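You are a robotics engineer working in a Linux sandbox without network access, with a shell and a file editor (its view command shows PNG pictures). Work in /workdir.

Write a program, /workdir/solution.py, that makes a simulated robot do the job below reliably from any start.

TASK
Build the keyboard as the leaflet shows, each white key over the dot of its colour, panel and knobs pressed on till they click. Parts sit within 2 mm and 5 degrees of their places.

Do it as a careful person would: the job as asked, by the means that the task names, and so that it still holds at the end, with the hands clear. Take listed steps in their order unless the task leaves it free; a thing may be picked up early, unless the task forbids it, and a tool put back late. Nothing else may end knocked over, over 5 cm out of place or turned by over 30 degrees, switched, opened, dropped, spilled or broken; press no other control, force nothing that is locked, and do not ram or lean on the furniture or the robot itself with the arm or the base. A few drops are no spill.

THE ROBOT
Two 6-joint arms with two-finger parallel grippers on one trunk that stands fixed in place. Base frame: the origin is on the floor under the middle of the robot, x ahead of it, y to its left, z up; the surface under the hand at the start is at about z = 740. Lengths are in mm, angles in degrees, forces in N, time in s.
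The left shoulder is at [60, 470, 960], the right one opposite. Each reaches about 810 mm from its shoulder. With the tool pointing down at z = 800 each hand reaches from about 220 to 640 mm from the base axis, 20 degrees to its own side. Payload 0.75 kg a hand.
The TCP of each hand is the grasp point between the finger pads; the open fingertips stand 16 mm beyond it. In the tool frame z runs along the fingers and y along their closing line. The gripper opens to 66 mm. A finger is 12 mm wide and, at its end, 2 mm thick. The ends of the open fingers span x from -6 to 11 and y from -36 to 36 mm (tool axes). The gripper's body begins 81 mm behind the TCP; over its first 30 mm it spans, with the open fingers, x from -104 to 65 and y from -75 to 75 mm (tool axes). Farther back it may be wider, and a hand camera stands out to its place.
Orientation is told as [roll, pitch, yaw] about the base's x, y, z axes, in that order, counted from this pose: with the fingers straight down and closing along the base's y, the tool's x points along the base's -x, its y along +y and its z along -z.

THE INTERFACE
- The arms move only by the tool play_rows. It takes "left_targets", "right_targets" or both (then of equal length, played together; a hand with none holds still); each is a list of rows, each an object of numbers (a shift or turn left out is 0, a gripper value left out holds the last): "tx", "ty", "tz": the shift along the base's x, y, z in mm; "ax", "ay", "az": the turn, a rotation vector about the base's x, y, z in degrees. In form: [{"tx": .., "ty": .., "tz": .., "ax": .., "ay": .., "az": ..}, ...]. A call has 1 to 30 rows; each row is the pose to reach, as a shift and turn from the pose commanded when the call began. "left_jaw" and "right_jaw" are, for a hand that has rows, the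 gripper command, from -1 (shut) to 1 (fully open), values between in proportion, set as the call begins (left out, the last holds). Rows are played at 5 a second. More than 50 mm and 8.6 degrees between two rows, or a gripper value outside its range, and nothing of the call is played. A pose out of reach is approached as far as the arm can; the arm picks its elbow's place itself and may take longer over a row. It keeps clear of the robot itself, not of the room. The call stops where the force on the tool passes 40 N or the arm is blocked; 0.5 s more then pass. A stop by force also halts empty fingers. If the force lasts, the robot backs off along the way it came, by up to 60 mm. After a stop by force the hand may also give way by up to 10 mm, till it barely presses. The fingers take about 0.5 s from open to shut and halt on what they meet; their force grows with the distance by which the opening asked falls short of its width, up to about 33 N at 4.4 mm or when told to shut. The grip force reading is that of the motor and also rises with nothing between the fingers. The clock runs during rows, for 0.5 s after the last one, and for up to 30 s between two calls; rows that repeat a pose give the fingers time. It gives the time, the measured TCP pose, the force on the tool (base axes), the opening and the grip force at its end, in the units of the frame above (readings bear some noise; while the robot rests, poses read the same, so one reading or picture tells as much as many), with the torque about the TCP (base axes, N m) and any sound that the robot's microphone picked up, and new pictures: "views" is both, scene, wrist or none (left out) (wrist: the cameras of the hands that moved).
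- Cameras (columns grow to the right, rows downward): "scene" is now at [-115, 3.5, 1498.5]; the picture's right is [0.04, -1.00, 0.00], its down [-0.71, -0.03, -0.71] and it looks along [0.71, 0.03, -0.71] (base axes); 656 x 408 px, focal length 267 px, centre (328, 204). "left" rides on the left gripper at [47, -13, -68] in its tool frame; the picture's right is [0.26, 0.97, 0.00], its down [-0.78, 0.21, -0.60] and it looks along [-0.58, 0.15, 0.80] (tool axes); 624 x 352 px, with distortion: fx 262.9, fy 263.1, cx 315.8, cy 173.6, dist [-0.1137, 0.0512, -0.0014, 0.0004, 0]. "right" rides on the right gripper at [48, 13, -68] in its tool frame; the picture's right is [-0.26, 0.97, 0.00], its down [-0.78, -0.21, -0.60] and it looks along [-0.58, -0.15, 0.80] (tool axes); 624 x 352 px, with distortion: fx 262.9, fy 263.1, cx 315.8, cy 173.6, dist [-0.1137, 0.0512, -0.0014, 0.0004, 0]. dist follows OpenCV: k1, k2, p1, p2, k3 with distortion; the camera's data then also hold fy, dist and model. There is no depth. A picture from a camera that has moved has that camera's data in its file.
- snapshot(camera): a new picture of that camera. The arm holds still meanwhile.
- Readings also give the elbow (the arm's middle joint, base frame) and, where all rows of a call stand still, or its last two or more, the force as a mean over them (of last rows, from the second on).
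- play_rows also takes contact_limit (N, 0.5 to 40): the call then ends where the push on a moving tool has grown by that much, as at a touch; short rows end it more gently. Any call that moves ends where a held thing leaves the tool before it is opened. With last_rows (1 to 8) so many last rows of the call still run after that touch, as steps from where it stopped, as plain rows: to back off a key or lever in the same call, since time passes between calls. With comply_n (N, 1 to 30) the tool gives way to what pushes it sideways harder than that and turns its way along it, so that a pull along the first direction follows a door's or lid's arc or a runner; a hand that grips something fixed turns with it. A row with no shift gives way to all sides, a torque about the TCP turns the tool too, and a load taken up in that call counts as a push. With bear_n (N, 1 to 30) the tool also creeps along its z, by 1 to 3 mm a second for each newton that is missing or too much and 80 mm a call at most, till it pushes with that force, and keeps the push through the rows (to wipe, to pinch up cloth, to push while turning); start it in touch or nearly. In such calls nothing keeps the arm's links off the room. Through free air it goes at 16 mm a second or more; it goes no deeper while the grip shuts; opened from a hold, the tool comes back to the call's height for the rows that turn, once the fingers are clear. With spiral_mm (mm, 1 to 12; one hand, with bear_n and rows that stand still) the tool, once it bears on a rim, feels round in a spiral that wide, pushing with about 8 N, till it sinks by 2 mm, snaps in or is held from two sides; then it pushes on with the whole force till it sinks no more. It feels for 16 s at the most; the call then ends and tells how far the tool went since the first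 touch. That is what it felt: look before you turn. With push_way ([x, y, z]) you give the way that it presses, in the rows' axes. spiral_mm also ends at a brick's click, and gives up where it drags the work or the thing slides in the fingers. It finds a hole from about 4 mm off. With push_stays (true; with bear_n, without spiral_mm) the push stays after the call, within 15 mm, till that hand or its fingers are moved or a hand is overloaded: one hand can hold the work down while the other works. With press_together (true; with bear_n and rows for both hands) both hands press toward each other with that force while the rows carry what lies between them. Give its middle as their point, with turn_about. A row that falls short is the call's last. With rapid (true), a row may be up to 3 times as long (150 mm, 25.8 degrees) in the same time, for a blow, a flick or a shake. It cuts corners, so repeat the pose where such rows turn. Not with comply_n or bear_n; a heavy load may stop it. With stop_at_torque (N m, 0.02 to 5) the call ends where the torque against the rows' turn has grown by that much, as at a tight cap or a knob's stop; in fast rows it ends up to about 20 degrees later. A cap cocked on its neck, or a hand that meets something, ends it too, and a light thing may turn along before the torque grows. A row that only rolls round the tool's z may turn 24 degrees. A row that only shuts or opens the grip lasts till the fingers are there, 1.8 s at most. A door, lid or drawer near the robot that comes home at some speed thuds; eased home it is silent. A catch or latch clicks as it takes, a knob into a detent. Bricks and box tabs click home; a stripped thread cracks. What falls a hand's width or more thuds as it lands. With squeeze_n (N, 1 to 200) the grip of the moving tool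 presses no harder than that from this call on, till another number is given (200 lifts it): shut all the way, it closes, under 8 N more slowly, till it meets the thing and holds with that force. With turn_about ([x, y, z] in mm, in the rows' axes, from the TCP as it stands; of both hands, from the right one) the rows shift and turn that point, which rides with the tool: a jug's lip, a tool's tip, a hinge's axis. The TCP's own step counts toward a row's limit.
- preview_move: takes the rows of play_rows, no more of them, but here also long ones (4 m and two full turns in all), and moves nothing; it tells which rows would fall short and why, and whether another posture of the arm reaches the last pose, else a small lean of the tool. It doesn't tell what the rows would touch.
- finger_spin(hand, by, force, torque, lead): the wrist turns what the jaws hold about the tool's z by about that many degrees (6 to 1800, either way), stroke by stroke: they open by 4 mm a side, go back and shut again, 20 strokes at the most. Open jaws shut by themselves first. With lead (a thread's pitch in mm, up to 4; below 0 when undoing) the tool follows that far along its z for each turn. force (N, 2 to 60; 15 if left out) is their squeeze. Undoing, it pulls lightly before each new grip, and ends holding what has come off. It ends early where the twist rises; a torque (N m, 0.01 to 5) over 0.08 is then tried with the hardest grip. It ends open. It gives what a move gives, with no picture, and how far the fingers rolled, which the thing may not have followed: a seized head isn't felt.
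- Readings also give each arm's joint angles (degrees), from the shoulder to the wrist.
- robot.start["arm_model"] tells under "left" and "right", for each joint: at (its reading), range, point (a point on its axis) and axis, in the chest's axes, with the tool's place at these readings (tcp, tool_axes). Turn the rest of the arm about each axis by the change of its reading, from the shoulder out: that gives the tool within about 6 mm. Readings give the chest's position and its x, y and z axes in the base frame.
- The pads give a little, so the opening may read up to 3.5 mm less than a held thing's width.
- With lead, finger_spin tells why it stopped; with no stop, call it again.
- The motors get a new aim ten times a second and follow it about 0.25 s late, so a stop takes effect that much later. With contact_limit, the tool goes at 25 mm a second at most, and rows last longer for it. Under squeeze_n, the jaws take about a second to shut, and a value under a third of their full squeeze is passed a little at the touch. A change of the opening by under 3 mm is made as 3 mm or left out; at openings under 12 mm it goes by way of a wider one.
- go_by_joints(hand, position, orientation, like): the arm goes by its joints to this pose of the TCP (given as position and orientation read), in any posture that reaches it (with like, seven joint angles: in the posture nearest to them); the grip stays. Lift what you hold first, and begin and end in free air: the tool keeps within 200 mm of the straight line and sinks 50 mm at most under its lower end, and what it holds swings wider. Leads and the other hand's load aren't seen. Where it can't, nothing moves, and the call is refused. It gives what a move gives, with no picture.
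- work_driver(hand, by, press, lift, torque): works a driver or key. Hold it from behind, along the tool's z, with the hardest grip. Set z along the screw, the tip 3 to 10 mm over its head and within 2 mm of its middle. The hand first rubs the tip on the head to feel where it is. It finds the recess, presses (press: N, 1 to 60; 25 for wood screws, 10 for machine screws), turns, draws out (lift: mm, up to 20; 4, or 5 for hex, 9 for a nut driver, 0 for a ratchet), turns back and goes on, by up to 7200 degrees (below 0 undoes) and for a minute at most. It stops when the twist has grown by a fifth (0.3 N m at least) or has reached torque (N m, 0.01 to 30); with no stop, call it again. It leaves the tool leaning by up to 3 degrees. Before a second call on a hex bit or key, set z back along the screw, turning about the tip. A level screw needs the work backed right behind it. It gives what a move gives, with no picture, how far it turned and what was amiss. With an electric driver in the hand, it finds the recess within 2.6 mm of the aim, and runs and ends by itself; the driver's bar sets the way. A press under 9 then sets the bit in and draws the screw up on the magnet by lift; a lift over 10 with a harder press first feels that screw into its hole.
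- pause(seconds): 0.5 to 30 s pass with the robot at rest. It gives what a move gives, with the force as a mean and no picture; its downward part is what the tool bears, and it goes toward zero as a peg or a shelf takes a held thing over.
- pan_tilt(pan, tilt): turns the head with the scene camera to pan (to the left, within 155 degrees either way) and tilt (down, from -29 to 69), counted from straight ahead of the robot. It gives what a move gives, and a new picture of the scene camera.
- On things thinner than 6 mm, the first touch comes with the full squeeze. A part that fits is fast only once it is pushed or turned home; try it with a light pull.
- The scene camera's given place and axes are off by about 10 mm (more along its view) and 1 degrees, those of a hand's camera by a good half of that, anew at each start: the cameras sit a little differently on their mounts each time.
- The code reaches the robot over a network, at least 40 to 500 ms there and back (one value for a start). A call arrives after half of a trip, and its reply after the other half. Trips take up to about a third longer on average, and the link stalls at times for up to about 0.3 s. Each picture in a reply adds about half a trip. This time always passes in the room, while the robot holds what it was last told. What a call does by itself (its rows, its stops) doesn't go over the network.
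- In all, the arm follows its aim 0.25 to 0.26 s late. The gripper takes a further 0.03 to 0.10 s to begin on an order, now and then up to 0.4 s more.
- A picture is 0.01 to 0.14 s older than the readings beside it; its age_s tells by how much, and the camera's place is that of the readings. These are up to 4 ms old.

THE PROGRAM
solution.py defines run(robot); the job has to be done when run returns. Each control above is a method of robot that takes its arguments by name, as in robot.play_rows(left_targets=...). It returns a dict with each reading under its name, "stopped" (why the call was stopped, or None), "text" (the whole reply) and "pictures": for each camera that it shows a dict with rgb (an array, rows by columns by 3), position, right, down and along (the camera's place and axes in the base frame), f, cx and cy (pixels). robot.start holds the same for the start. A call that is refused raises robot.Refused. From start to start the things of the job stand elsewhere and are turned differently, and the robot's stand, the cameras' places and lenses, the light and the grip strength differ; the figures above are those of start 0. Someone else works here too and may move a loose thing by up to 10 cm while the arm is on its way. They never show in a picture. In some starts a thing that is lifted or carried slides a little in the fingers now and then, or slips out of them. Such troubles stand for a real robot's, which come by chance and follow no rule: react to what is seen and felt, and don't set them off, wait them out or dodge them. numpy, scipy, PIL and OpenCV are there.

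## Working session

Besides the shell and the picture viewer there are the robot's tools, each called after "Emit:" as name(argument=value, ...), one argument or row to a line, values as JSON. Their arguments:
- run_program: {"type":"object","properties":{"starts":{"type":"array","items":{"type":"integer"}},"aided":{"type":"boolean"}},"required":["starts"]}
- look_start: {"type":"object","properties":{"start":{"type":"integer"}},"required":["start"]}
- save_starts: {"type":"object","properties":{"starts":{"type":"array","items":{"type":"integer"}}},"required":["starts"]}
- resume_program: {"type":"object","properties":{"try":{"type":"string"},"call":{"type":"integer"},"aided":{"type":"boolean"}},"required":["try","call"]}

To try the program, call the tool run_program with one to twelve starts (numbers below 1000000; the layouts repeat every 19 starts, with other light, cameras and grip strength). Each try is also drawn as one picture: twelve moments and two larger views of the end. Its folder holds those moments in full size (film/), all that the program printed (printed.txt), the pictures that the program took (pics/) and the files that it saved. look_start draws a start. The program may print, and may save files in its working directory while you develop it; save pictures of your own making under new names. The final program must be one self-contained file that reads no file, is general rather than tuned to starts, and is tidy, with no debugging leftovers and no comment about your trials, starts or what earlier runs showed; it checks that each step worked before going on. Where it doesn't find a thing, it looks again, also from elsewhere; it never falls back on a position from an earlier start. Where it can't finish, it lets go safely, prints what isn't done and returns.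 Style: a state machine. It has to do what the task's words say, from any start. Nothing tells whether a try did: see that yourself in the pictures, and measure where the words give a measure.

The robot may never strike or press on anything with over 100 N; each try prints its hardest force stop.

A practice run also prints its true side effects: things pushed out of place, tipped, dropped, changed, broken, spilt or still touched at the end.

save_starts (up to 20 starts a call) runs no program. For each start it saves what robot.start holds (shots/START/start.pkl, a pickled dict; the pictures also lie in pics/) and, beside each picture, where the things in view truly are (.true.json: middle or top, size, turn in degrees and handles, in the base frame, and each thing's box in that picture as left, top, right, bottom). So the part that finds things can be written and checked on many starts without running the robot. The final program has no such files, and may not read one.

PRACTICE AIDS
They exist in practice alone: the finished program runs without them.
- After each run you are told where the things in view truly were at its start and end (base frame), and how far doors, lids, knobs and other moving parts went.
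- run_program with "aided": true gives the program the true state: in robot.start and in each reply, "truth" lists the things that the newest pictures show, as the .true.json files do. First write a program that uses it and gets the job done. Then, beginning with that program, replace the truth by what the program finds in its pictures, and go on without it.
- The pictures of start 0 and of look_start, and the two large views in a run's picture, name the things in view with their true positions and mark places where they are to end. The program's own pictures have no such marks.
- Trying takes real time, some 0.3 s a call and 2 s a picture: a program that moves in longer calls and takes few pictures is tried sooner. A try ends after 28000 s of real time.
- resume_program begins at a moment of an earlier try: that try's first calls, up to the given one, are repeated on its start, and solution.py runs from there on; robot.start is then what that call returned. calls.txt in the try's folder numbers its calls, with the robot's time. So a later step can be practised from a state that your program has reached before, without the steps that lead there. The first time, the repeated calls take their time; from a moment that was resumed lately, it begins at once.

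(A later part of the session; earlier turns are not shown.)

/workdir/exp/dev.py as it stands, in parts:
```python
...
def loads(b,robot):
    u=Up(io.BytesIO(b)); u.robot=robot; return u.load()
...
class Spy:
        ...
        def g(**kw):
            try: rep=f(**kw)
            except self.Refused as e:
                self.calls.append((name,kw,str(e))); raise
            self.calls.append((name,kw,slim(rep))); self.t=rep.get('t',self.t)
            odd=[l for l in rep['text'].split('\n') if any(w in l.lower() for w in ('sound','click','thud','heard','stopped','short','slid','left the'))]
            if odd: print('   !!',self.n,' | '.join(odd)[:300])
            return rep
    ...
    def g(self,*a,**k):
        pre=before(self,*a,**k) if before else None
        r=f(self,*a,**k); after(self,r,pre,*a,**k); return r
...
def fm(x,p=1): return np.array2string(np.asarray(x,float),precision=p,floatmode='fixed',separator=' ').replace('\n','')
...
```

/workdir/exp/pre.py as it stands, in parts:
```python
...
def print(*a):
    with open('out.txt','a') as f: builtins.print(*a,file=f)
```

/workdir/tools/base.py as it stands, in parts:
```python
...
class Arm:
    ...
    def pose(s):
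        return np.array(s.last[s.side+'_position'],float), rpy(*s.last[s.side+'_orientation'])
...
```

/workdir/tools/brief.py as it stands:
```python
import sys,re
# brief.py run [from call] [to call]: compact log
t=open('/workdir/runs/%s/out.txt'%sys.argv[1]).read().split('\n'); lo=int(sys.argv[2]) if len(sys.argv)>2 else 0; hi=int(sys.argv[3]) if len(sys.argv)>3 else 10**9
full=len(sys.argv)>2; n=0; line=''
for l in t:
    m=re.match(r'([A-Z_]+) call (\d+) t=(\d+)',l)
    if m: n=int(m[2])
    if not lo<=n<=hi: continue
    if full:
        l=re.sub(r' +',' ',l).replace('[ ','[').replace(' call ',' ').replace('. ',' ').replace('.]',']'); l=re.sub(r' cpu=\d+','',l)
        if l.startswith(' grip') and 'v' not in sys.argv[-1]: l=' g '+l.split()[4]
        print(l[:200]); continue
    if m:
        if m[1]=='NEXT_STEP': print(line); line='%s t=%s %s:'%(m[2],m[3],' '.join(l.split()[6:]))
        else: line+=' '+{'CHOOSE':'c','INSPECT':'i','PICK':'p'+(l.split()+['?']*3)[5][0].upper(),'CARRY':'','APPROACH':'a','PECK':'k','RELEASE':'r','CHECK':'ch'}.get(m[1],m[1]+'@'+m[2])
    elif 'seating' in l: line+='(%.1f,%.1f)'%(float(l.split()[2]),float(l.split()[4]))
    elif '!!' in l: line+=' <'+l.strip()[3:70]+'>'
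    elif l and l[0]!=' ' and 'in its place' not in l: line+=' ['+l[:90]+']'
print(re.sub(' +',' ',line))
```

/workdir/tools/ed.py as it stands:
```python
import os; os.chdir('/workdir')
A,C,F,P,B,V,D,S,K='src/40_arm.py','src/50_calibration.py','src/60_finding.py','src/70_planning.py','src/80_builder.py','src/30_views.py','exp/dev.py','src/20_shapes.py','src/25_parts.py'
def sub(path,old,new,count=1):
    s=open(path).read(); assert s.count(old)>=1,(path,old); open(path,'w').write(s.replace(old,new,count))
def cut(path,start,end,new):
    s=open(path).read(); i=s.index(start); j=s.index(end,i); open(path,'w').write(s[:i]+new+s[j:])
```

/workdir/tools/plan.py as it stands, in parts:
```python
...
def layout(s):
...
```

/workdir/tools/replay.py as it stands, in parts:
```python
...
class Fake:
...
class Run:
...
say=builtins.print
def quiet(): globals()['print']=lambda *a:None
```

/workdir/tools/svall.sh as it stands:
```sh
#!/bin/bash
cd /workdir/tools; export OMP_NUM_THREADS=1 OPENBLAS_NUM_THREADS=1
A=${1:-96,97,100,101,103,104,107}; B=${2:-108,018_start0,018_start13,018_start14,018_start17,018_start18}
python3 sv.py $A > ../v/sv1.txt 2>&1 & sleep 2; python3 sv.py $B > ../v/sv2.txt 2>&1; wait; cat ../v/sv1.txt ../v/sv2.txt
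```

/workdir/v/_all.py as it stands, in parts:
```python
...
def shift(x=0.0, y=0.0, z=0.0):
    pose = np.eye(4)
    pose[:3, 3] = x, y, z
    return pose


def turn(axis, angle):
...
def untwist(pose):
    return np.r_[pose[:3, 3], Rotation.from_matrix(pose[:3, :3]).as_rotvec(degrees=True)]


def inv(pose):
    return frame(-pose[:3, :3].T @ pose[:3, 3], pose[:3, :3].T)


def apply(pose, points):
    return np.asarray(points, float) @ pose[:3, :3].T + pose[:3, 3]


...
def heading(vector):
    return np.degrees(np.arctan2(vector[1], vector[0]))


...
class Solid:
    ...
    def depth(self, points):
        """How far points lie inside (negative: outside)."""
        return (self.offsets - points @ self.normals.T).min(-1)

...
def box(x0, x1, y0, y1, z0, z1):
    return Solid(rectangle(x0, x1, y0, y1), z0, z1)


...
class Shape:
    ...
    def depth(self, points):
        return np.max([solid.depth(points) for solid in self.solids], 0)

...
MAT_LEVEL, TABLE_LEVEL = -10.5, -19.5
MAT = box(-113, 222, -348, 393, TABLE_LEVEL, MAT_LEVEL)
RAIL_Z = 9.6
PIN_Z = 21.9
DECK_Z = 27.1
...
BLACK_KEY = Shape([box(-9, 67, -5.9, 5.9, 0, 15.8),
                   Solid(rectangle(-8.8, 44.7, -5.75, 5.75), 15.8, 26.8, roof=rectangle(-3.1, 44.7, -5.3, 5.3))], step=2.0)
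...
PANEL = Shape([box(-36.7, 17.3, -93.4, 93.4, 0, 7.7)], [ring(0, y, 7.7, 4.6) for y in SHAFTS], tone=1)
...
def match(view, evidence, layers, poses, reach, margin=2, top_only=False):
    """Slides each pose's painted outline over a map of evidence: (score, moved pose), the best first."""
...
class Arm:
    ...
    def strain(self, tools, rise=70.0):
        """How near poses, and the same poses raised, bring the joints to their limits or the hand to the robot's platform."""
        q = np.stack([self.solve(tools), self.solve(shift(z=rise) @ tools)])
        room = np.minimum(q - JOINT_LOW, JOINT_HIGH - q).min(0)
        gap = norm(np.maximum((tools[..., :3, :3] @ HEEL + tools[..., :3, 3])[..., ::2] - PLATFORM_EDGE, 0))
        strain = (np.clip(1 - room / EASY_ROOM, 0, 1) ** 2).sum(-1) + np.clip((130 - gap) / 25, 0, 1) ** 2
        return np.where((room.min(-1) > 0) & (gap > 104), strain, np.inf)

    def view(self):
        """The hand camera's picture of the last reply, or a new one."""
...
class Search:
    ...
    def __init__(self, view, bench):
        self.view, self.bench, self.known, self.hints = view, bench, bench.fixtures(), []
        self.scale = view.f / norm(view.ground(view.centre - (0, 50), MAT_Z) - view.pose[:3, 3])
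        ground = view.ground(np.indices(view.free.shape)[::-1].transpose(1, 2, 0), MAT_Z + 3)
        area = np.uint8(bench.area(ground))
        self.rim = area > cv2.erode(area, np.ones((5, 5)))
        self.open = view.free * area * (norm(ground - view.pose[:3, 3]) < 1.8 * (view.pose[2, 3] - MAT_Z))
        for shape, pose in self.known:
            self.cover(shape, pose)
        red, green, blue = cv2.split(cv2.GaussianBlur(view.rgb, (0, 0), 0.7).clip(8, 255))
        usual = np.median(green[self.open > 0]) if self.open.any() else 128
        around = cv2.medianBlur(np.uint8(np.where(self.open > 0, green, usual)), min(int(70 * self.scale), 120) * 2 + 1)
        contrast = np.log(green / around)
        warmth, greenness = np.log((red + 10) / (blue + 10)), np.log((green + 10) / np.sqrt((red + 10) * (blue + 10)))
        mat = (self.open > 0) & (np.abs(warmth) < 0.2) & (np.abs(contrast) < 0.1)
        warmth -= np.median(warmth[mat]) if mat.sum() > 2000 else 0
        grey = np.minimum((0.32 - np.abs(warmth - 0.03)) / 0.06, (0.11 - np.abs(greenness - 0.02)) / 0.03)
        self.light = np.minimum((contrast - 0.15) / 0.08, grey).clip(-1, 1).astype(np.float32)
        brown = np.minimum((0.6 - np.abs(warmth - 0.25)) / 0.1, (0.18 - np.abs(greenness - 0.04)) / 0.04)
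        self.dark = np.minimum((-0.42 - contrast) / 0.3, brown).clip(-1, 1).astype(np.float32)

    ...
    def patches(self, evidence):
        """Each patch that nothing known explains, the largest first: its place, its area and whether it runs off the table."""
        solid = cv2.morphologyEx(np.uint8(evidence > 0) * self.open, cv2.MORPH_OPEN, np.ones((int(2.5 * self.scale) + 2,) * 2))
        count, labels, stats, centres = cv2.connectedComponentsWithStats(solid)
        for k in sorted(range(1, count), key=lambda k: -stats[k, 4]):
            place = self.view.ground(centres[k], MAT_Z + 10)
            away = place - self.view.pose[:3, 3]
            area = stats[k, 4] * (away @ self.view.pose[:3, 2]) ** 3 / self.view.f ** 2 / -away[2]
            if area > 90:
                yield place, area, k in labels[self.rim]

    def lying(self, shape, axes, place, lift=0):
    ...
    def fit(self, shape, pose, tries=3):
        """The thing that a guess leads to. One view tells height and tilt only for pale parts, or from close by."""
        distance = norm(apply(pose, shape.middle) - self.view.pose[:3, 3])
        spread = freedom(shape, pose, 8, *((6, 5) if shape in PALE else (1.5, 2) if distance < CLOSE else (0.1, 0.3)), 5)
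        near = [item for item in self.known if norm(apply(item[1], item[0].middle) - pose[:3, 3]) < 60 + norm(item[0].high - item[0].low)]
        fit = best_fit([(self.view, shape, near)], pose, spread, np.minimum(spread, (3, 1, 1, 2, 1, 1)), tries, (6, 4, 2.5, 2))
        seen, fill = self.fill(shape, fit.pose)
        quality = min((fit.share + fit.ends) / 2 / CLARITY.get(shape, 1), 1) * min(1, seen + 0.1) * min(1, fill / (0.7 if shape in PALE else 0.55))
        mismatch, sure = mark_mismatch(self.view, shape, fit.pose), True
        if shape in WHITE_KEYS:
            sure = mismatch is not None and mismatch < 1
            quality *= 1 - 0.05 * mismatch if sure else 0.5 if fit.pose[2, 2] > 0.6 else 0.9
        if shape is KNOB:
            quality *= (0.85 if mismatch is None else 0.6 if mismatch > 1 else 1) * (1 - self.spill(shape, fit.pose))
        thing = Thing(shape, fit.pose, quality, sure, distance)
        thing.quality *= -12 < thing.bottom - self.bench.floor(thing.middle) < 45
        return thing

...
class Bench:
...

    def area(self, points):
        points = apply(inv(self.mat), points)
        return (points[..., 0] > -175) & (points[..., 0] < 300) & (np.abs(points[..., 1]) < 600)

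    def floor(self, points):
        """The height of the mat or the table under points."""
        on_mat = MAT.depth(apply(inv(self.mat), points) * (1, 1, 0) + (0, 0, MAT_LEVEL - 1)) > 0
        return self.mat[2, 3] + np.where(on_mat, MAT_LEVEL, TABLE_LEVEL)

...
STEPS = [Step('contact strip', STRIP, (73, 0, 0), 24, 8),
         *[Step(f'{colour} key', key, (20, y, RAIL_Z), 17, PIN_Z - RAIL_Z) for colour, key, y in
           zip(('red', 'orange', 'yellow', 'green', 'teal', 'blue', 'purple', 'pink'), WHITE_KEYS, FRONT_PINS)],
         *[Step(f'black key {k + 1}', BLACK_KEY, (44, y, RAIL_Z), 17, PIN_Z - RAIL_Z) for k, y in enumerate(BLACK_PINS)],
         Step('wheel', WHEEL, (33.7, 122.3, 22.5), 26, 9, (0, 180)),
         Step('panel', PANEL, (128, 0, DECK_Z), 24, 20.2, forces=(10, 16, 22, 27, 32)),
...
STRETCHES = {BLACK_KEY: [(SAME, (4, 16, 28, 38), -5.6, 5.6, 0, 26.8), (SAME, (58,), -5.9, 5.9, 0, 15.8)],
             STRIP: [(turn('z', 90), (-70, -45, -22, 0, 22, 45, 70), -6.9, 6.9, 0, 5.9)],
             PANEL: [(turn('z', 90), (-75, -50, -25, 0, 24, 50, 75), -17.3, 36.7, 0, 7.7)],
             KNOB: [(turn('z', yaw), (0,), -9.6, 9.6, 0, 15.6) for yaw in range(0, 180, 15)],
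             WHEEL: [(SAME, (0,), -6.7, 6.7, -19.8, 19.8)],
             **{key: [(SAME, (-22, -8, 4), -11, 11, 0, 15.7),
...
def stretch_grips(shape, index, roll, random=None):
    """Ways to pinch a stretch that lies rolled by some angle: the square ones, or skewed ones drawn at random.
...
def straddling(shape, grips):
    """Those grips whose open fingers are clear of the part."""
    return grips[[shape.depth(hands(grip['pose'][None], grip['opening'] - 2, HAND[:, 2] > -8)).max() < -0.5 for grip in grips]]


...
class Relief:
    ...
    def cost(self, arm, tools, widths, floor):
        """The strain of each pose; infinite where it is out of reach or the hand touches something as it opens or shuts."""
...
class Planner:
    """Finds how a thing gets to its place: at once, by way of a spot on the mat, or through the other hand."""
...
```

View /workdir/v/a.png

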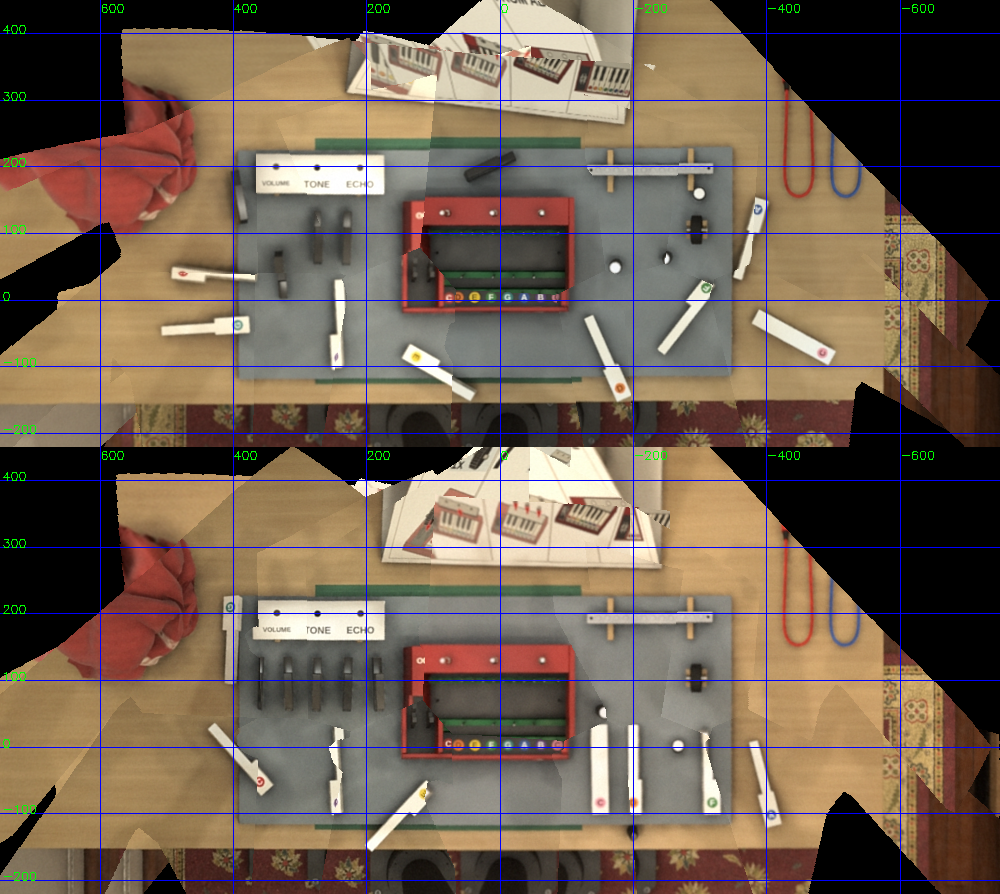

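```bash
cd /workdir/tools; python3 - <<'E'
from ed import *
sub(K,'''MAT = box(-113, 222, -348, 393, TABLE_LEVEL, MAT_LEVEL)
''','''MAT = box(-113, 222, -348, 393, TABLE_LEVEL, MAT_LEVEL)
TABLE = box(-150, 290, -565, 600, -99, 99)
''')
cut(F,'    def area(self','    def floor','''    def inland(self, points):
        """How far points lie within the part of the table that is searched."""
        return TABLE.depth(apply(inv(self.mat), points))

''')
sub(F,'''        area = np.uint8(bench.area(ground))
        self.rim = area > cv2.erode(area, np.ones((5, 5)))
        self.open = view.free * area * (norm''','''        inland = bench.inland(ground)
        self.rim = inland < 0
        self.open = view.free * (inland > -18) * (norm''')
sub(F,"brown = np.minimum((0.6 - np.abs(warmth - 0.25)) / 0.1, (0.18 - np.abs(greenness - 0.04)) / 0.04)","brown = np.minimum((0.5 - np.abs(warmth - 0.2)) / 0.1, (0.16 - np.abs(greenness - 0.04)) / 0.04)")
sub(F,"self.dark = np.minimum((-0.42 - contrast) / 0.3, brown).clip(-1, 1).astype(np.float32)","self.dark = np.min([(-0.42 - contrast) / 0.3, brown, inland - 8], 0).clip(-1, 1).astype(np.float32)")
sub(F,'''            if area > 90:
                yield place, area, k in labels[self.rim]
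''','''            if area * (evidence[labels == k] > 0.7).mean() > 70:
                yield place, area, k in labels[self.rim]
''')
sub(F,"thing.quality *= -12 < thing.bottom - self.bench.floor(thing.middle) < 45","thing.quality *= -12 < thing.bottom - self.bench.floor(thing.middle) < 45 and self.bench.inland(thing.middle) > -5")
E
./svall.sh
```

```text
019_start96 18 26s black 0.58; black 0.62; black 0.68; black 0.68; blue 0.97 ![ 6. -0. 1.]; knob(156,-300,-3)0.86; knob(54,-175,-3)0.83; knob(65,-251,-3)0.83; wheel 0.65; yellow 0.75 ![ 2. -2. -6.] | MISSING teal[-41. 442. -6.] | odd [158. 22.] [-110. 39.]
019_start97 19 28s knob(158,-193,-2)0.97; knob(17,-296,-3)0.86; knob(53,-133,-2)0.85 | MISSING | odd [246. 316.] [242. 193.] [278. -54.] [ -3. -350.] [273. -19.]
019_start100 19 25s black 0.72; knob(-47,-395,-11)0.89; knob(153,-252,-2)0.81; knob(51,-212,-2)0.71; strip 0.72 ![ 5. -7. -11.]; wheel 0.68 | MISSING | odd [252. -63.]
019_start101 19 25s black 0.71; knob(-123,-240,-10)0.71; knob(160,-373,-10)0.88; knob(240,-311,-8)0.92 T90; strip 0.89 ![ 5. 0. -7.] | MISSING | odd [157. -14.] [ 170. -145.]
019_start103 19 28s knob(109,-178,-2)0.88; knob(251,-315,-9)0.81 T90; knob(75,-142,-3)0.72; wheel 0.66 | MISSING | odd [123. 508.] [117. 262.] [103. 162.]
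019_start104 19 23s black 0.69; knob(-125,-171,-7)0.73 T90; knob(180,-385,-11)0.88; knob(39,-128,-3)0.74; wheel 0.71 | MISSING | odd [158. 9.] [119. 222.] [102. 517.] [126. 159.] [268. 142.]
019_start107 18 27s black 0.58; black 0.68; black 0.73; black 0.75; knob(111,-166,-3)0.79; knob(255,-299,-11)0.83 T90; strip 0.71 ![ 5. -6. -10.]; wheel 0.69; yellow 0.74 | MISSING | odd [268. 58.] [ 170. -154.]
019_start108 19 26s black 0.61; knob(-10,-146,-3)0.86; knob(-18,-389,-12)0.79; knob(144,-339,-3)0.88; pink? 0.74 T90; teal? 0.86 T178 Y-180; wheel 0.74 | MISSING | odd
018_start0 19 22s black 0.73; knob(-1,-252,-3)0.91; knob(-9,-317,-2)0.90; knob(139,-171,-3)0.97 | MISSING | odd [276. 68.]
018_start13 19 29s black 0.70; knob(-18,-388,-12)0.55; knob(-9,-150,-3)0.85; knob(144,-339,-5)0.86; pink? 0.85 T90; strip 0.71 ![ 7. -6. -12.]; teal? 0.84 T180 Y-180; wheel 0.71; yellow 0.72 | MISSING | odd [-84. 77.] [ 171. -147.]
018_start14 18 28s black 0.55; black 0.65; knob(-124,-197,-6)0.69 T90; knob(-3,-265,-3)0.62; knob(56,-149,-2)0.57; wheel 0.68; yellow 0.71 | MISSING teal[155. 405. -8.] | odd [168. 405.] [128. 509.] [123. 159.] [ 262. -236.]
018_start17 18 24s black 0.74; black 0.93 T90 Y162; knob(139,-256,-2)0.90; knob(147,-344,-6)0.96; knob(52,-293,-3)0.89; wheel 0.72 | MISSING pink[ 235. -265. -8.] | odd [ 237. -267.] [101. 528.] [115. 157.]
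018_start18 20 24s black 0.74; black 0.74 ![6. 0. 2.]; black 0.83 ![ 5. 0. -4.]; knob(-64,-384,-12)0.81; knob(126,-169,-2)0.89; knob(246,-248,-8)0.85 T90; purple? 0.66 ![-103. -95. -12.] T97 Y-94; strip 0.89 ![ 4. -0. -6.]; wheel 0.71; yellow? 0.75 ![ 61. -291. 15.] T77 Y-166 | MISSING yellow[-143. 151. -8.] | odd [130. 510.]
```

```bash
cd /workdir/tools; (python3 sv.py 96 v | cut -c1-260 | tail -7) & python3 sv.py 018_start18,018_start14 v | cut -c1-220 | grep -v "gone \[\] new \[\]"; wait
```

```text
   34 gone ['red?'] new ['panel[186. 274.]0.98', 'yellow[-113.   86.]0.74']
   35 gone [] new ['teal[-40. 444.]0.87']
   36 gone [] new ['red[ 34. 428.]0.95']
   37 gone [] new ['black[ 96. 275.]0.73', 'black[ 96. 232.]0.68']
   38 gone [] new []
   39 gone ['teal'] new []
019_start96 18 26s black 0.58; black 0.62; black 0.68; black 0.68; blue 0.97 ![ 6. -0. 1.]; knob(156,-300,-3)0.86; knob(54,-175,-3)0.83; knob(65,-251,-3)0.83; wheel 0.65; yellow 0.75 ![ 2. -2. -6.] | MISSING teal[-41. 442. -6.] | odd [158. 22.] [-110. 39.]
   3 gone [] new ['pink[ -88. -141.]0.85', 'knob[ 127. -170.]0.88', 'knob[ 245. -248.]0.90', 'strip[ 191. -229.]0.83', 'red?[-139.  149.]0.74']
   4 gone [] new ['blue[ -35. -258.]0.92', 'orange[  22. -209.]0.90']
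   5 gone [] new ['green[ -34. -313.]0.96', 'knob[ -63. -385.]0.88']
   6 gone [] new ['wheel[ 104. -299.]0.80']
   8 gone [] new ['yellow?[ -82. -140.]0.75']
   9 gone [] new ['black[ 98. 186.]0.62']
   10 gone ['black'] new ['black[ 96. 231.]0.97', 'black[ 96. 188.]0.92', 'panel[186. 273.]0.92']
   12 gone [] new ['red[-50. 307.]0.95', 'purple[-34. 247.]0.92', 'black[145. 417.]0.57']
   13 gone [] new ['teal[-34. 357.]0.91', 'black[-61. 416.]0.59']
   14 gone [] new ['black[ 93. 466.]0.74']
   16 gone ['red?'] new ['green?[-138.  152.]0.77']
   17 gone ['green?'] new ['purple?[-141.  153.]0.66']
018_start18 20 23s black 0.74; black 0.74 ![6. 0. 2.]; black 0.83 ![ 5. 0. -4.]; knob(-64,-384,-12)0.81; knob(126,-169,-2)0.89; knob(246,-248,-8)0.85 T90; purple? 0.66 ![-103. -95. -12.] T97 Y-94; strip 0.89 ![ 4. -0. -6
   3 gone [] new ['knob[  58. -150.]0.82', 'purple[-36. 249.]0.85', 'yellow[-106.  151.]0.77']
   4 gone [] new ['orange[ -35. -203.]0.95', 'pink[ -35. -148.]0.80', 'knob[-126. -199.]0.74', 'knob[  -1. -267.]0.55']
   5 gone ['knob'] new ['green[ -34. -313.]0.95', 'knob[  94. -298.]0.56']
   6 gone ['knob'] new ['blue[ -53. -393.]0.93', 'strip[ 194. -226.]0.90', 'wheel[ 105. -298.]0.74', 'knob[-125. -198.]0.73']
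   9 gone [] new ['panel[188. 275.]0.72']
   10 gone [] new ['black[ 97. 360.]0.59']
   12 gone [] new ['orange?[157. 405.]0.52']
   13 gone [] new ['red[-17. 388.]0.80', 'black[ 99. 230.]0.54']
   15 gone ['orange?'] new ['black[ 99. 317.]0.76']
   16 gone [] new ['black[ 99. 188.]0.82', 'black[ 99. 275.]0.78']
018_start14 18 26s black 0.55; black 0.65; knob(-124,-197,-6)0.69 T90; knob(-3,-265,-3)0.62; knob(56,-149,-2)0.57; wheel 0.68; yellow 0.71 | MISSING teal[155. 405. -8.] | odd [168. 405.] [128. 509.] [123. 159.] [ 262. -2
```

```bash
cd /workdir/tools; python3 - <<'E'
from replay import *
quiet()
for s in (96,97,100,101,103,104,107,108):
    R=Run('019_start%d'%s); T=[]
    for nme,n,blob in R.states:
        b=loads(blob,Spy(Fake(R,0))); T.append(np.r_[b.arms[0].trim,b.arms[1].trim])
    T=np.array(T).reshape(-1,6); say(s,'p1',fm(np.percentile(T,1,0),2),'p99',fm(np.percentile(T,99,0),2),'max',fm(np.abs(T).max(0),2))
E
grep -h " sink " ../runs/019_*/out.txt | awk '{print $4, $6}' | python3 -c "
import sys,numpy as np
a=np.loadtxt(sys.stdin)
for d in (4,11):
    print(d,np.percentile(a[a[:,0]==d,1],[1,10,50,90,97,100]),(a[:,0]==d).sum())"
```

```text
96 p1 [-0.26 -0.73 -0.98 -0.93 -0.46 -1.20] p99 [0.20 0.35 0.66 0.83 1.26 1.13] max [0.26 1.12 1.23 2.00 1.32 2.34]
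97 p1 [-0.29 -0.80 -1.61 -1.55 -0.31 -3.06] p99 [0.21 0.34 0.51 2.72 1.67 1.66] max [0.37 0.96 1.86 4.38 1.96 4.81]
100 p1 [-0.42 -1.32 -0.98 -0.83 -0.91 -2.78] p99 [0.25 2.70 0.37 2.47 1.38 0.97] max [0.49 3.87 1.85 2.57 1.91 3.24]
101 p1 [-0.28 -0.79 -2.14 -0.84 -0.42 -2.14] p99 [0.24 1.00 0.69 1.98 1.76 1.25] max [0.40 1.49 3.50 4.10 2.16 4.38]
103 p1 [-0.31 -0.78 -1.41 -0.96 -0.12 -2.03] p99 [0.32 0.31 0.44 1.92 1.40 1.03] max [0.41 1.03 1.87 2.19 1.55 2.38]
104 p1 [-0.21 -0.70 -1.64 -0.72 -0.26 -0.96] p99 [0.24 0.48 0.58 0.77 1.39 0.81] max [0.27 0.78 1.76 2.02 1.74 1.93]
107 p1 [-0.29 -0.59 -1.54 -0.79 -0.38 -2.80] p99 [0.31 0.41 0.19 2.76 1.67 1.12] max [0.35 0.66 1.59 2.84 1.67 2.97]
108 p1 [-0.38 -1.59 -1.13 -1.51 -0.58 -3.57] p99 [0.35 0.24 1.56 2.60 1.89 1.53] max [0.42 1.73 1.96 2.66 2.04 3.62]
4 [-1.5  -0.45  0.75  2.35  4.75 17.8 ] 76
11 [-2.666 -1.3   -0.2    0.8    1.249  3.4  ] 218
```

```bash
cd /workdir/tools; python3 - <<'E'
import re,glob,collections,numpy as np
D=collections.defaultdict(list)
for f in sorted(glob.glob('/workdir/runs/019_*/out.txt')):
    cur=None
    for l in open(f):
        m=re.match(r'([A-Z_]+) call (\d+) t=\d+ cpu=\d+ \w+ (.*)',l)
        if m:
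            if cur and len(cur)==5: D[cur[0],m[1]=='RELEASE'].append(cur[1:])
            p=m[3]; cur=[re.sub(r' \d','',p) if 'key' not in p or 'black' in p else 'white'] if m[1]=='PECK' else None
        elif cur and ' sink ' in l: cur+=[float(l.split()[3]),float(l.split()[5])]
        elif cur and 'seating' in l: cur+=[float(l.split()[2]),float(l.split()[4])]
for k in sorted(D):
    a=np.array(D[k]); print(k,len(a),'drop',np.percentile(a[:,0],[0,50,100]),'lag',np.percentile(a[:,1],[0,50,90,100]).round(1),'aside',np.percentile(a[:,2],[0,50,90,100]).round(1),'rise',np.percentile(a[:,3],[0,50,90,100]).round(1))
    if not k[1] or 'knob' in k[0]: print('    ',' '.join('(%.1f %.1f %.1f)'%tuple(r[1:]) for r in a))
E
for s in 107 108; do python3 brief.py 019_start$s | cut -c1-420 | grep -i "yellow\|teal\|black key 1"; done
```

```text
('black key', False) 18 drop [9.2 9.2 9.2] lag [-0.5  8.1 11.5 11.8] aside [1.1 2.8 4.2 5.1] rise [11.2 16.3 19.5 21.3]
     (10.8 4.1 17.7) (7.6 3.8 15.8) (4.3 2.1 12.0) (7.4 1.1 16.3) (11.8 2.5 20.1) (4.3 1.6 12.4) (8.1 3.0 16.4) (8.3 2.5 17.6) (9.6 3.0 16.3) (4.5 1.3 15.3) (10.6 3.6 16.0) (8.1 2.3 19.2) (-0.5 2.6 11.2) (11.6 5.1 21.3) (0.2 1.6 12.5) (11.5 3.1 18.8) (10.2 4.5 18.2) (7.8 3.1 16.3)
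('black key', True) 34 drop [9.2 9.2 9.2] lag [-3.7 -0.2  0.7  1.7] aside [0.1 0.5 0.9 1.8] rise [ 4.4  8.4  9.4 10. ]
('contact strip', False) 10 drop [20.5 20.5 20.5] lag [2.4 3.2 3.7 4.3] aside [0.4 1.9 3.1 3.7] rise [6.3 6.8 7.9 7.9]
     (2.4 0.9 7.2) (2.6 1.7 6.9) (2.6 0.4 6.5) (3.0 2.2 6.7) (3.3 1.4 6.3) (3.4 2.4 7.9) (4.3 2.1 6.7) (3.6 3.0 7.8) (2.5 1.2 6.5) (3.5 3.7 7.9)
('contact strip', True) 8 drop [20.5 20.5 20.5] lag [-1.3 -0.2  1.4  2.3] aside [0.5 0.7 0.9 1. ] rise [1.8 3.1 5.1 5.9]
('knob', False) 12 drop [6.2 6.2 6.2] lag [2.5 3.  3.7 4.1] aside [0.6 2.9 3.3 3.5] rise [10.  10.2 11.2 11.3]
     (3.6 2.9 11.2) (3.7 3.5 11.3) (4.1 3.3 11.2) (3.0 0.6 10.1) (2.8 1.1 10.0) (3.1 3.0 10.4) (3.1 3.0 10.1) (2.8 2.1 10.2) (2.8 2.9 10.2) (2.7 1.3 10.2) (3.2 3.3 10.4) (2.5 1.7 10.0)
('knob', True) 16 drop [6.2 6.2 6.2] lag [-1.3  0.8  2.1  2.4] aside [0.3 0.7 1.2 2.4] rise [5.9 8.3 9.5 9.7]
     (0.7 0.7 7.8) (0.4 0.9 9.3) (-1.3 0.8 6.1) (2.1 0.5 9.5) (0.8 0.6 8.3) (0.0 0.6 7.0) (1.3 1.2 8.2) (-1.1 0.8 5.9) (2.1 1.1 9.4) (-0.4 0.7 6.7) (1.8 0.7 9.4) (-0.3 0.6 6.9) (1.8 0.5 8.9) (0.0 0.3 7.5) (2.4 0.8 9.7) (2.1 2.4 9.6)
('panel', True) 6 drop [8.3 8.3 8.3] lag [-0.4 -0.   0.6  1. ] aside [0.5 0.8 1.2 1.4] rise [15.6 16.  17.2 17.3]
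('wheel', False) 2 drop [21.5 21.5 21.5] lag [18.4 19.2 19.9 20.1] aside [4.8 4.9 4.9 5. ] rise [22.9 24.  24.9 25.2]
     (18.4 5.0 22.9) (20.1 4.8 25.2)
('wheel', True) 6 drop [21.5 21.5 21.5] lag [-2.3 -0.1  0.3  0.3] aside [0.6 0.8 1.8 2.2] rise [2.5 4.5 5.8 6.6]
('white', False) 24 drop [8.  9.2 9.2] lag [0.1 6.8 9.  9.8] aside [0.8 2.3 4.  5.5] rise [10.4 16.  18.  18.5]
     (8.3 1.8 16.6) (6.5 1.6 15.3) (2.6 0.8 10.4) (4.4 2.2 12.5) (5.3 2.7 16.4) (6.9 2.7 14.9) (3.3 2.1 12.4) (7.1 2.4 16.9) (7.5 4.3 16.8) (3.0 2.2 11.2) (8.1 3.0 15.9) (7.6 3.0 15.3) (6.0 2.9 16.1) (1.7 2.2 14.8) (9.5 0.8 18.4) (9.8 5.5 18.0) (0.1 1.5 11.9) (6.7 1.2 15.0) (6.0 2.0 17.1) (7.0 2.6 16.3) (7.2 3.6 16.7) (8.9 4.2 17.9) (2.6 1.0 10.9) (9.0 3.6 18.5)
('white', True) 62 drop [7.5 9.2 9.2] lag [-3.8  0.1  1.1  2.1] aside [0.1 0.7 1.  1.4] rise [ 4.   8.3  9.9 10.4]
105 t=355 yellow key: c i pL  HAND_OVER@113  STAGE@123 c i pR  HAND_OVER@138  STAGE@149 c i c i pR  a k(2.0,17.1) k(2.6,16.3) k(1.1,6.7) r ch(0.5,-0.1)(0.5,-0.1) DONE@180
200 t=650 teal key: c i pL  STAGE@208 c i pR  a k(0.9,9.6) r ch(0.5,0.1)(0.5,0.1) DONE@231
295 t=903 black key 1: c i pL  a k(0.5,10.0) r ch(1.1,12.0)(1.1,12.0)(0.6,1.8)(0.6,1.8) DONE@312
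115 t=354 yellow key: c i pR  a k(1.1,8.8) r ch(0.5,-0.2)(0.5,-0.2) DONE@132
147 t=436 teal key: c i pR  HAND_OVER@155  STAGE@165 c i c i pL  HAND_OVER@180  STAGE@190 c i pR  a k(1.0,10.9) k(3.6,18.5) k(0.4,8.2) r ch(0.3,-0.3)(0.3,-0.3) DONE@223
298 t=853 black key 1: c i pR  a k(0.7,8.2) r ch(1.8,8.9)(1.8,8.9) DONE@317
```

```bash
cd /workdir/tools; for s in 104 101 103 97; do python3 brief.py 019_start$s | grep -i "knob" | cut -c1-330; done; grep "measure\|->" ../runs/019_start104/out.txt | grep -v grip | tail -9 | cut -c1-200; python3 - <<'E'
from plan import *
for s in (1,3,4,11):
    B=layout(s); print(s,B.case[:2,3],[(apply(inv(B.case),t.middle).round(),round(heading(t.pose[:3,0]))) for t in B.things if t.shape is BLACK_KEY and apply(inv(B.case),t.middle)[0]>150 and abs(apply(inv(B.case),t.middle)[1])<200])
print([layout(s).case[:2,3].round().tolist() for s in range(19)])
E
```

```text
554 t=1600 knob 1: c i pR  a k(0.6,8.3) r PRESS@569 <576 heard: snap> ch(0.3,-0.6)(0.3,-0.6) DONE@579
579 t=1656 knob 2: c i pR  a k(1.3,10.2) k(0.6,7.0) r PRESS@598 <605 heard: snap> ch(0.3,-1.6)(0.3,-1.6) DONE@608
608 t=1724 knob 3: c FIND@608 c i pR  a k(1.2,8.2) r PRESS@657 <663 heard: snap> ch(0.3,-2.2)(0.3,-2.2) DONE@666
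464 t=1246 knob 1: c i pR  a k(2.9,11.2) k(3.5,11.3) k(3.3,11.2) k(0.7,7.8) r PRESS@492 <498 heard: snap> ch(0.3,-0.6)(0.3,-0.6) DONE@501
501 t=1321 knob 2: c i pR <508 stopped in row 1 (right hand): the force on the tool passed its> [stopped: stopped in row 1 (right hand): the force on the tool passed its limit at 40 N (th] BACK_OFF@508 c i pR  a k(0.9,9.3) r PRESS@525 <531 heard: snap> ch(0.4,-1.6)(0.4,-1.6) DONE@534
534 t=1399 knob 3: c i pR c i pR STAGE@550 c i pL STAGE@565 c i pL STAGE@577 c i pL STAGE@590 c i pL STAGE@602 c i pL STAGE@614 c i pL STAGE@626 c i pL STAGE@639 c i pL STAGE@651 c i pL STAGE@663 c i pL STAGE@675 c i pL STAGE@687 c i pL STAGE@699 c i pL STAGE@711 c i pL STAGE@723 c GIVE_UP@728 [not done: knob 3] FINISH@728 END@7
448 t=1231 knob 1: c i pR  a k(0.6,10.1) k(1.1,10.0) k(3.0,10.4) k(0.8,6.1) r PRESS@477 <483 heard: snap> ch(0.5,-1.9)(0.5,-1.9) DONE@486
486 t=1313 knob 2: c i pR  a k(3.0,10.1) k(2.1,10.2) k(2.9,10.2) k(0.5,9.5) r PRESS@513 <519 heard: snap> ch(0.5,-1.6)(0.5,-1.6) DONE@522
522 t=1383 knob 3: c FIND@522 c FIND@556 c FIND@557 c FIND@558 c FIND@560 c FIND@561 c FIND@562 c FIND@563 c FIND@564 c FIND@565 GIVE_UP@565 [not done: knob 3] FINISH@565 END@566
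472 t=1358 knob 1: c i pR  a k(0.3,7.5) r PRESS@487 <493 heard: snap> ch(0.1,-1.4)(0.1,-1.4) DONE@496
496 t=1412 knob 2: c i pR  a k(1.7,10.0) k(0.8,9.7) r PRESS@516 <522 heard: snap> ch(0.3,-2.5)(0.3,-2.5) DONE@525
525 t=1474 knob 3: c i pR a k(2.4,9.6) r PRESS@540 PRESS@552 PRESS@562 ch(0.9,8.7)(0.9,8.7)(0.2,7.1)(0.2,7.1)(0.4,7.0)(0.4,7.0) MEND@574(11.5,7.2) c FIND@574 c FIND@585 c FIND@586 c FIND@587 c FIND@588 c FIND@589 c FIND@611 c FIND@612 c FIND@613 c FIND@614 c FIND@615 GIVE_UP@624 [not done: knob 3] FINISH@624 END@625
    -> right knob [  40. -127.  -12.    0.   -1.    0.] cost 1.2 fit 0.6 site [ 0.0  0.0 10.8] lean 42 open 32
    measure 555 556 True knob [ 0.7 -1.1  1.3 -0.1  0.5 -0.0] at [  40.1 -128.7  -10.5   -0.0    0.0    0.4]
    -> right knob [  40. -129.  -11.   -0.    0.    0.] cost 1.2 fit 0.6 site [ 0.0  0.0 10.8] lean 42 open 32
    -> right knob [-124. -171.  -13.    0.   -0.    0.] cost 0.7 fit 0.4 site [ 0.0  0.0 10.8] lean 38 open 32
    measure 580 581 True knob [-3.0 -1.8 -6.4 -0.1  0.3 -0.0] at [-127.3 -172.6  -19.6   -0.0   -0.0    0.4]
    -> right knob [-127. -173.  -20.   -0.   -0.    0.] cost 0.7 fit 0.4 site [ 0.0  0.0 10.8] lean 38 open 32
    -> right knob [ 179. -385.  -11.    0.   -0.    0.] cost 0.2 fit 0.1 site [ 0.0  0.0 10.8] lean 28 open 32
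    measure 643 644 True knob [ 1.9  0.9 -8.0 -0.1  0.4 -0.0] at [ 180.7 -383.8  -19.5   -0.0    0.0    0.4]
    -> right knob [ 181. -384.  -20.   -0.    0.    0.] cost 0.3 fit 0.1 site [ 0.0  0.0 10.8] lean 28 open 32
1 [443. -33.] [(array([192.,  11.,   2.]), -65)]
3 [443. -83.] [(array([186., 104.,   2.]), 58)]
4 [ 443. -133.] [(array([189., -13.,   2.]), -48)]
11 [443. -83.] [(array([177.,  73.,   2.]), 91)]
[[393.0, -133.0], [443.0, -33.0], [443.0, -33.0], [443.0, -83.0], [443.0, -133.0], [443.0, -133.0], [393.0, -133.0], [443.0, -33.0], [393.0, -33.0], [493.0, -83.0], [493.0, -133.0], [443.0, -83.0], [443.0, -83.0], [443.0, -183.0], [443.0, -33.0], [443.0, -33.0], [443.0, -33.0], [443.0, -83.0], [393.0, -33.0]]
```

```bash
cd /workdir/tools; cat > t.py <<'E'
from plan import *
B=layout(11); th=[t for t in B.things if t.shape is BLACK_KEY and apply(inv(B.case),t.middle)[0]>150 and abs(apply(inv(B.case),t.middle)[1])<200][0]
B.things=[t for t in B.things if t.shape is BLACK_KEY or t.shape is PANEL]
print(untwist(inv(B.case)@th.pose),[ (apply(inv(B.case),t.middle).round(),round(heading(t.pose[:3,0]))) for t in B.things])
P=Planner(arms,B,STEPS[9],th); rng=np.random.default_rng(0)
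class Wide:
    def __init__(s): pass
    def uniform(s,lo,hi,shape):
        lo=np.array(lo,float); hi=np.array(hi,float); lo[2],hi[2]=-70,70; lo[3:5],hi[3:5]=(-Y,-T),(Y,T); lo[5]=3.5
        s.last=rng.uniform(lo,hi,shape); return s.last
STRETCHES[BLACK_KEY].append((shift(20)@turn('z',90),(0,),-24.7,26,15.8,26.8))
for index,Y,T in ((0,65,55),(1,65,55),(2,30,30)):
  for arm in arms:
    out=[]
    for it in range(40):
        w=Wide(); g=stretch_grips(BLACK_KEY,index,0,w); ok=np.isfinite(arm.strain(th.pose@g['pose'])); g=g[ok]; par=w.last[ok]
        g['opening']-=5*(index<2)
        c=P.relief.cost(arm,th.pose@g['pose'],(g['opening'],g['width']),MAT_LEVEL); ok=np.isfinite(c)
        for gg,pp,cc in zip(g[ok],par[ok],c[ok]):
            if len(straddling(BLACK_KEY,np.array([gg]))): out.append(np.r_[pp,cc,gg['opening']])
    out=np.array(out); print(index,arm.side,len(out))
    if len(out): print(out[np.argsort(np.hypot(out[:,3],out[:,4]))[:6]].round(1))
E
python3 t.py
```

```text
[177.51  44.   -10.9    0.     0.    91.  ] [(array([177.,  73.,   2.]), 91), (array([ 94., 231.,   2.]), -2), (array([ 73., 280.,   2.]), -33), (array([-65., 318.,   2.]), 1), (array([ 77., 338.,   2.]), -21), (array([184., 273.,   2.]), 0)]
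0 left 2
[[ 39.5 255.  -67.2  48.3  30.6   4.4   2.4  49.4]
 [ 40.3 184.4 -68.   53.9  33.5   5.7   2.5  57.9]]
0 right 31
[[  1.2   3.3 -52.6 -39.3  19.6   4.6   2.6  37.6]
 [  3.2 243.6  51.4 -42.3  21.9   4.4   2.6  40.5]
 [  1.9 177.  -55.2 -44.2  21.2   4.7   2.1  41.7]
 [  8.4 179.5 -56.4 -46.   21.8   4.1   1.9  43.4]
 [  3.9 144.9 -57.6 -51.1  27.1   7.    1.6  50.7]
 [ 20.1   8.2 -61.9 -50.4  29.    4.5   2.4  50.8]]
1 left 0
1 right 0
2 left 0
2 right 251
[[ -0.5 298.1 -42.1   8.8  -5.7   3.7   1.3  66. ]
 [ -1.6 321.9 -39.5   7.5  -8.4   5.1   2.   66. ]
 [  2.4 217.8 -39.7   9.7  -7.2   3.5   1.4  66. ]
 [ -1.3 340.5 -38.5   9.8  -8.4   4.    1.2  66. ]
 [ -1.6 205.4 -40.   11.5  -6.    5.2   1.4  66. ]
 [ -1.5 280.5 -39.1  10.2 -10.9   4.2   1.3  66. ]]
```

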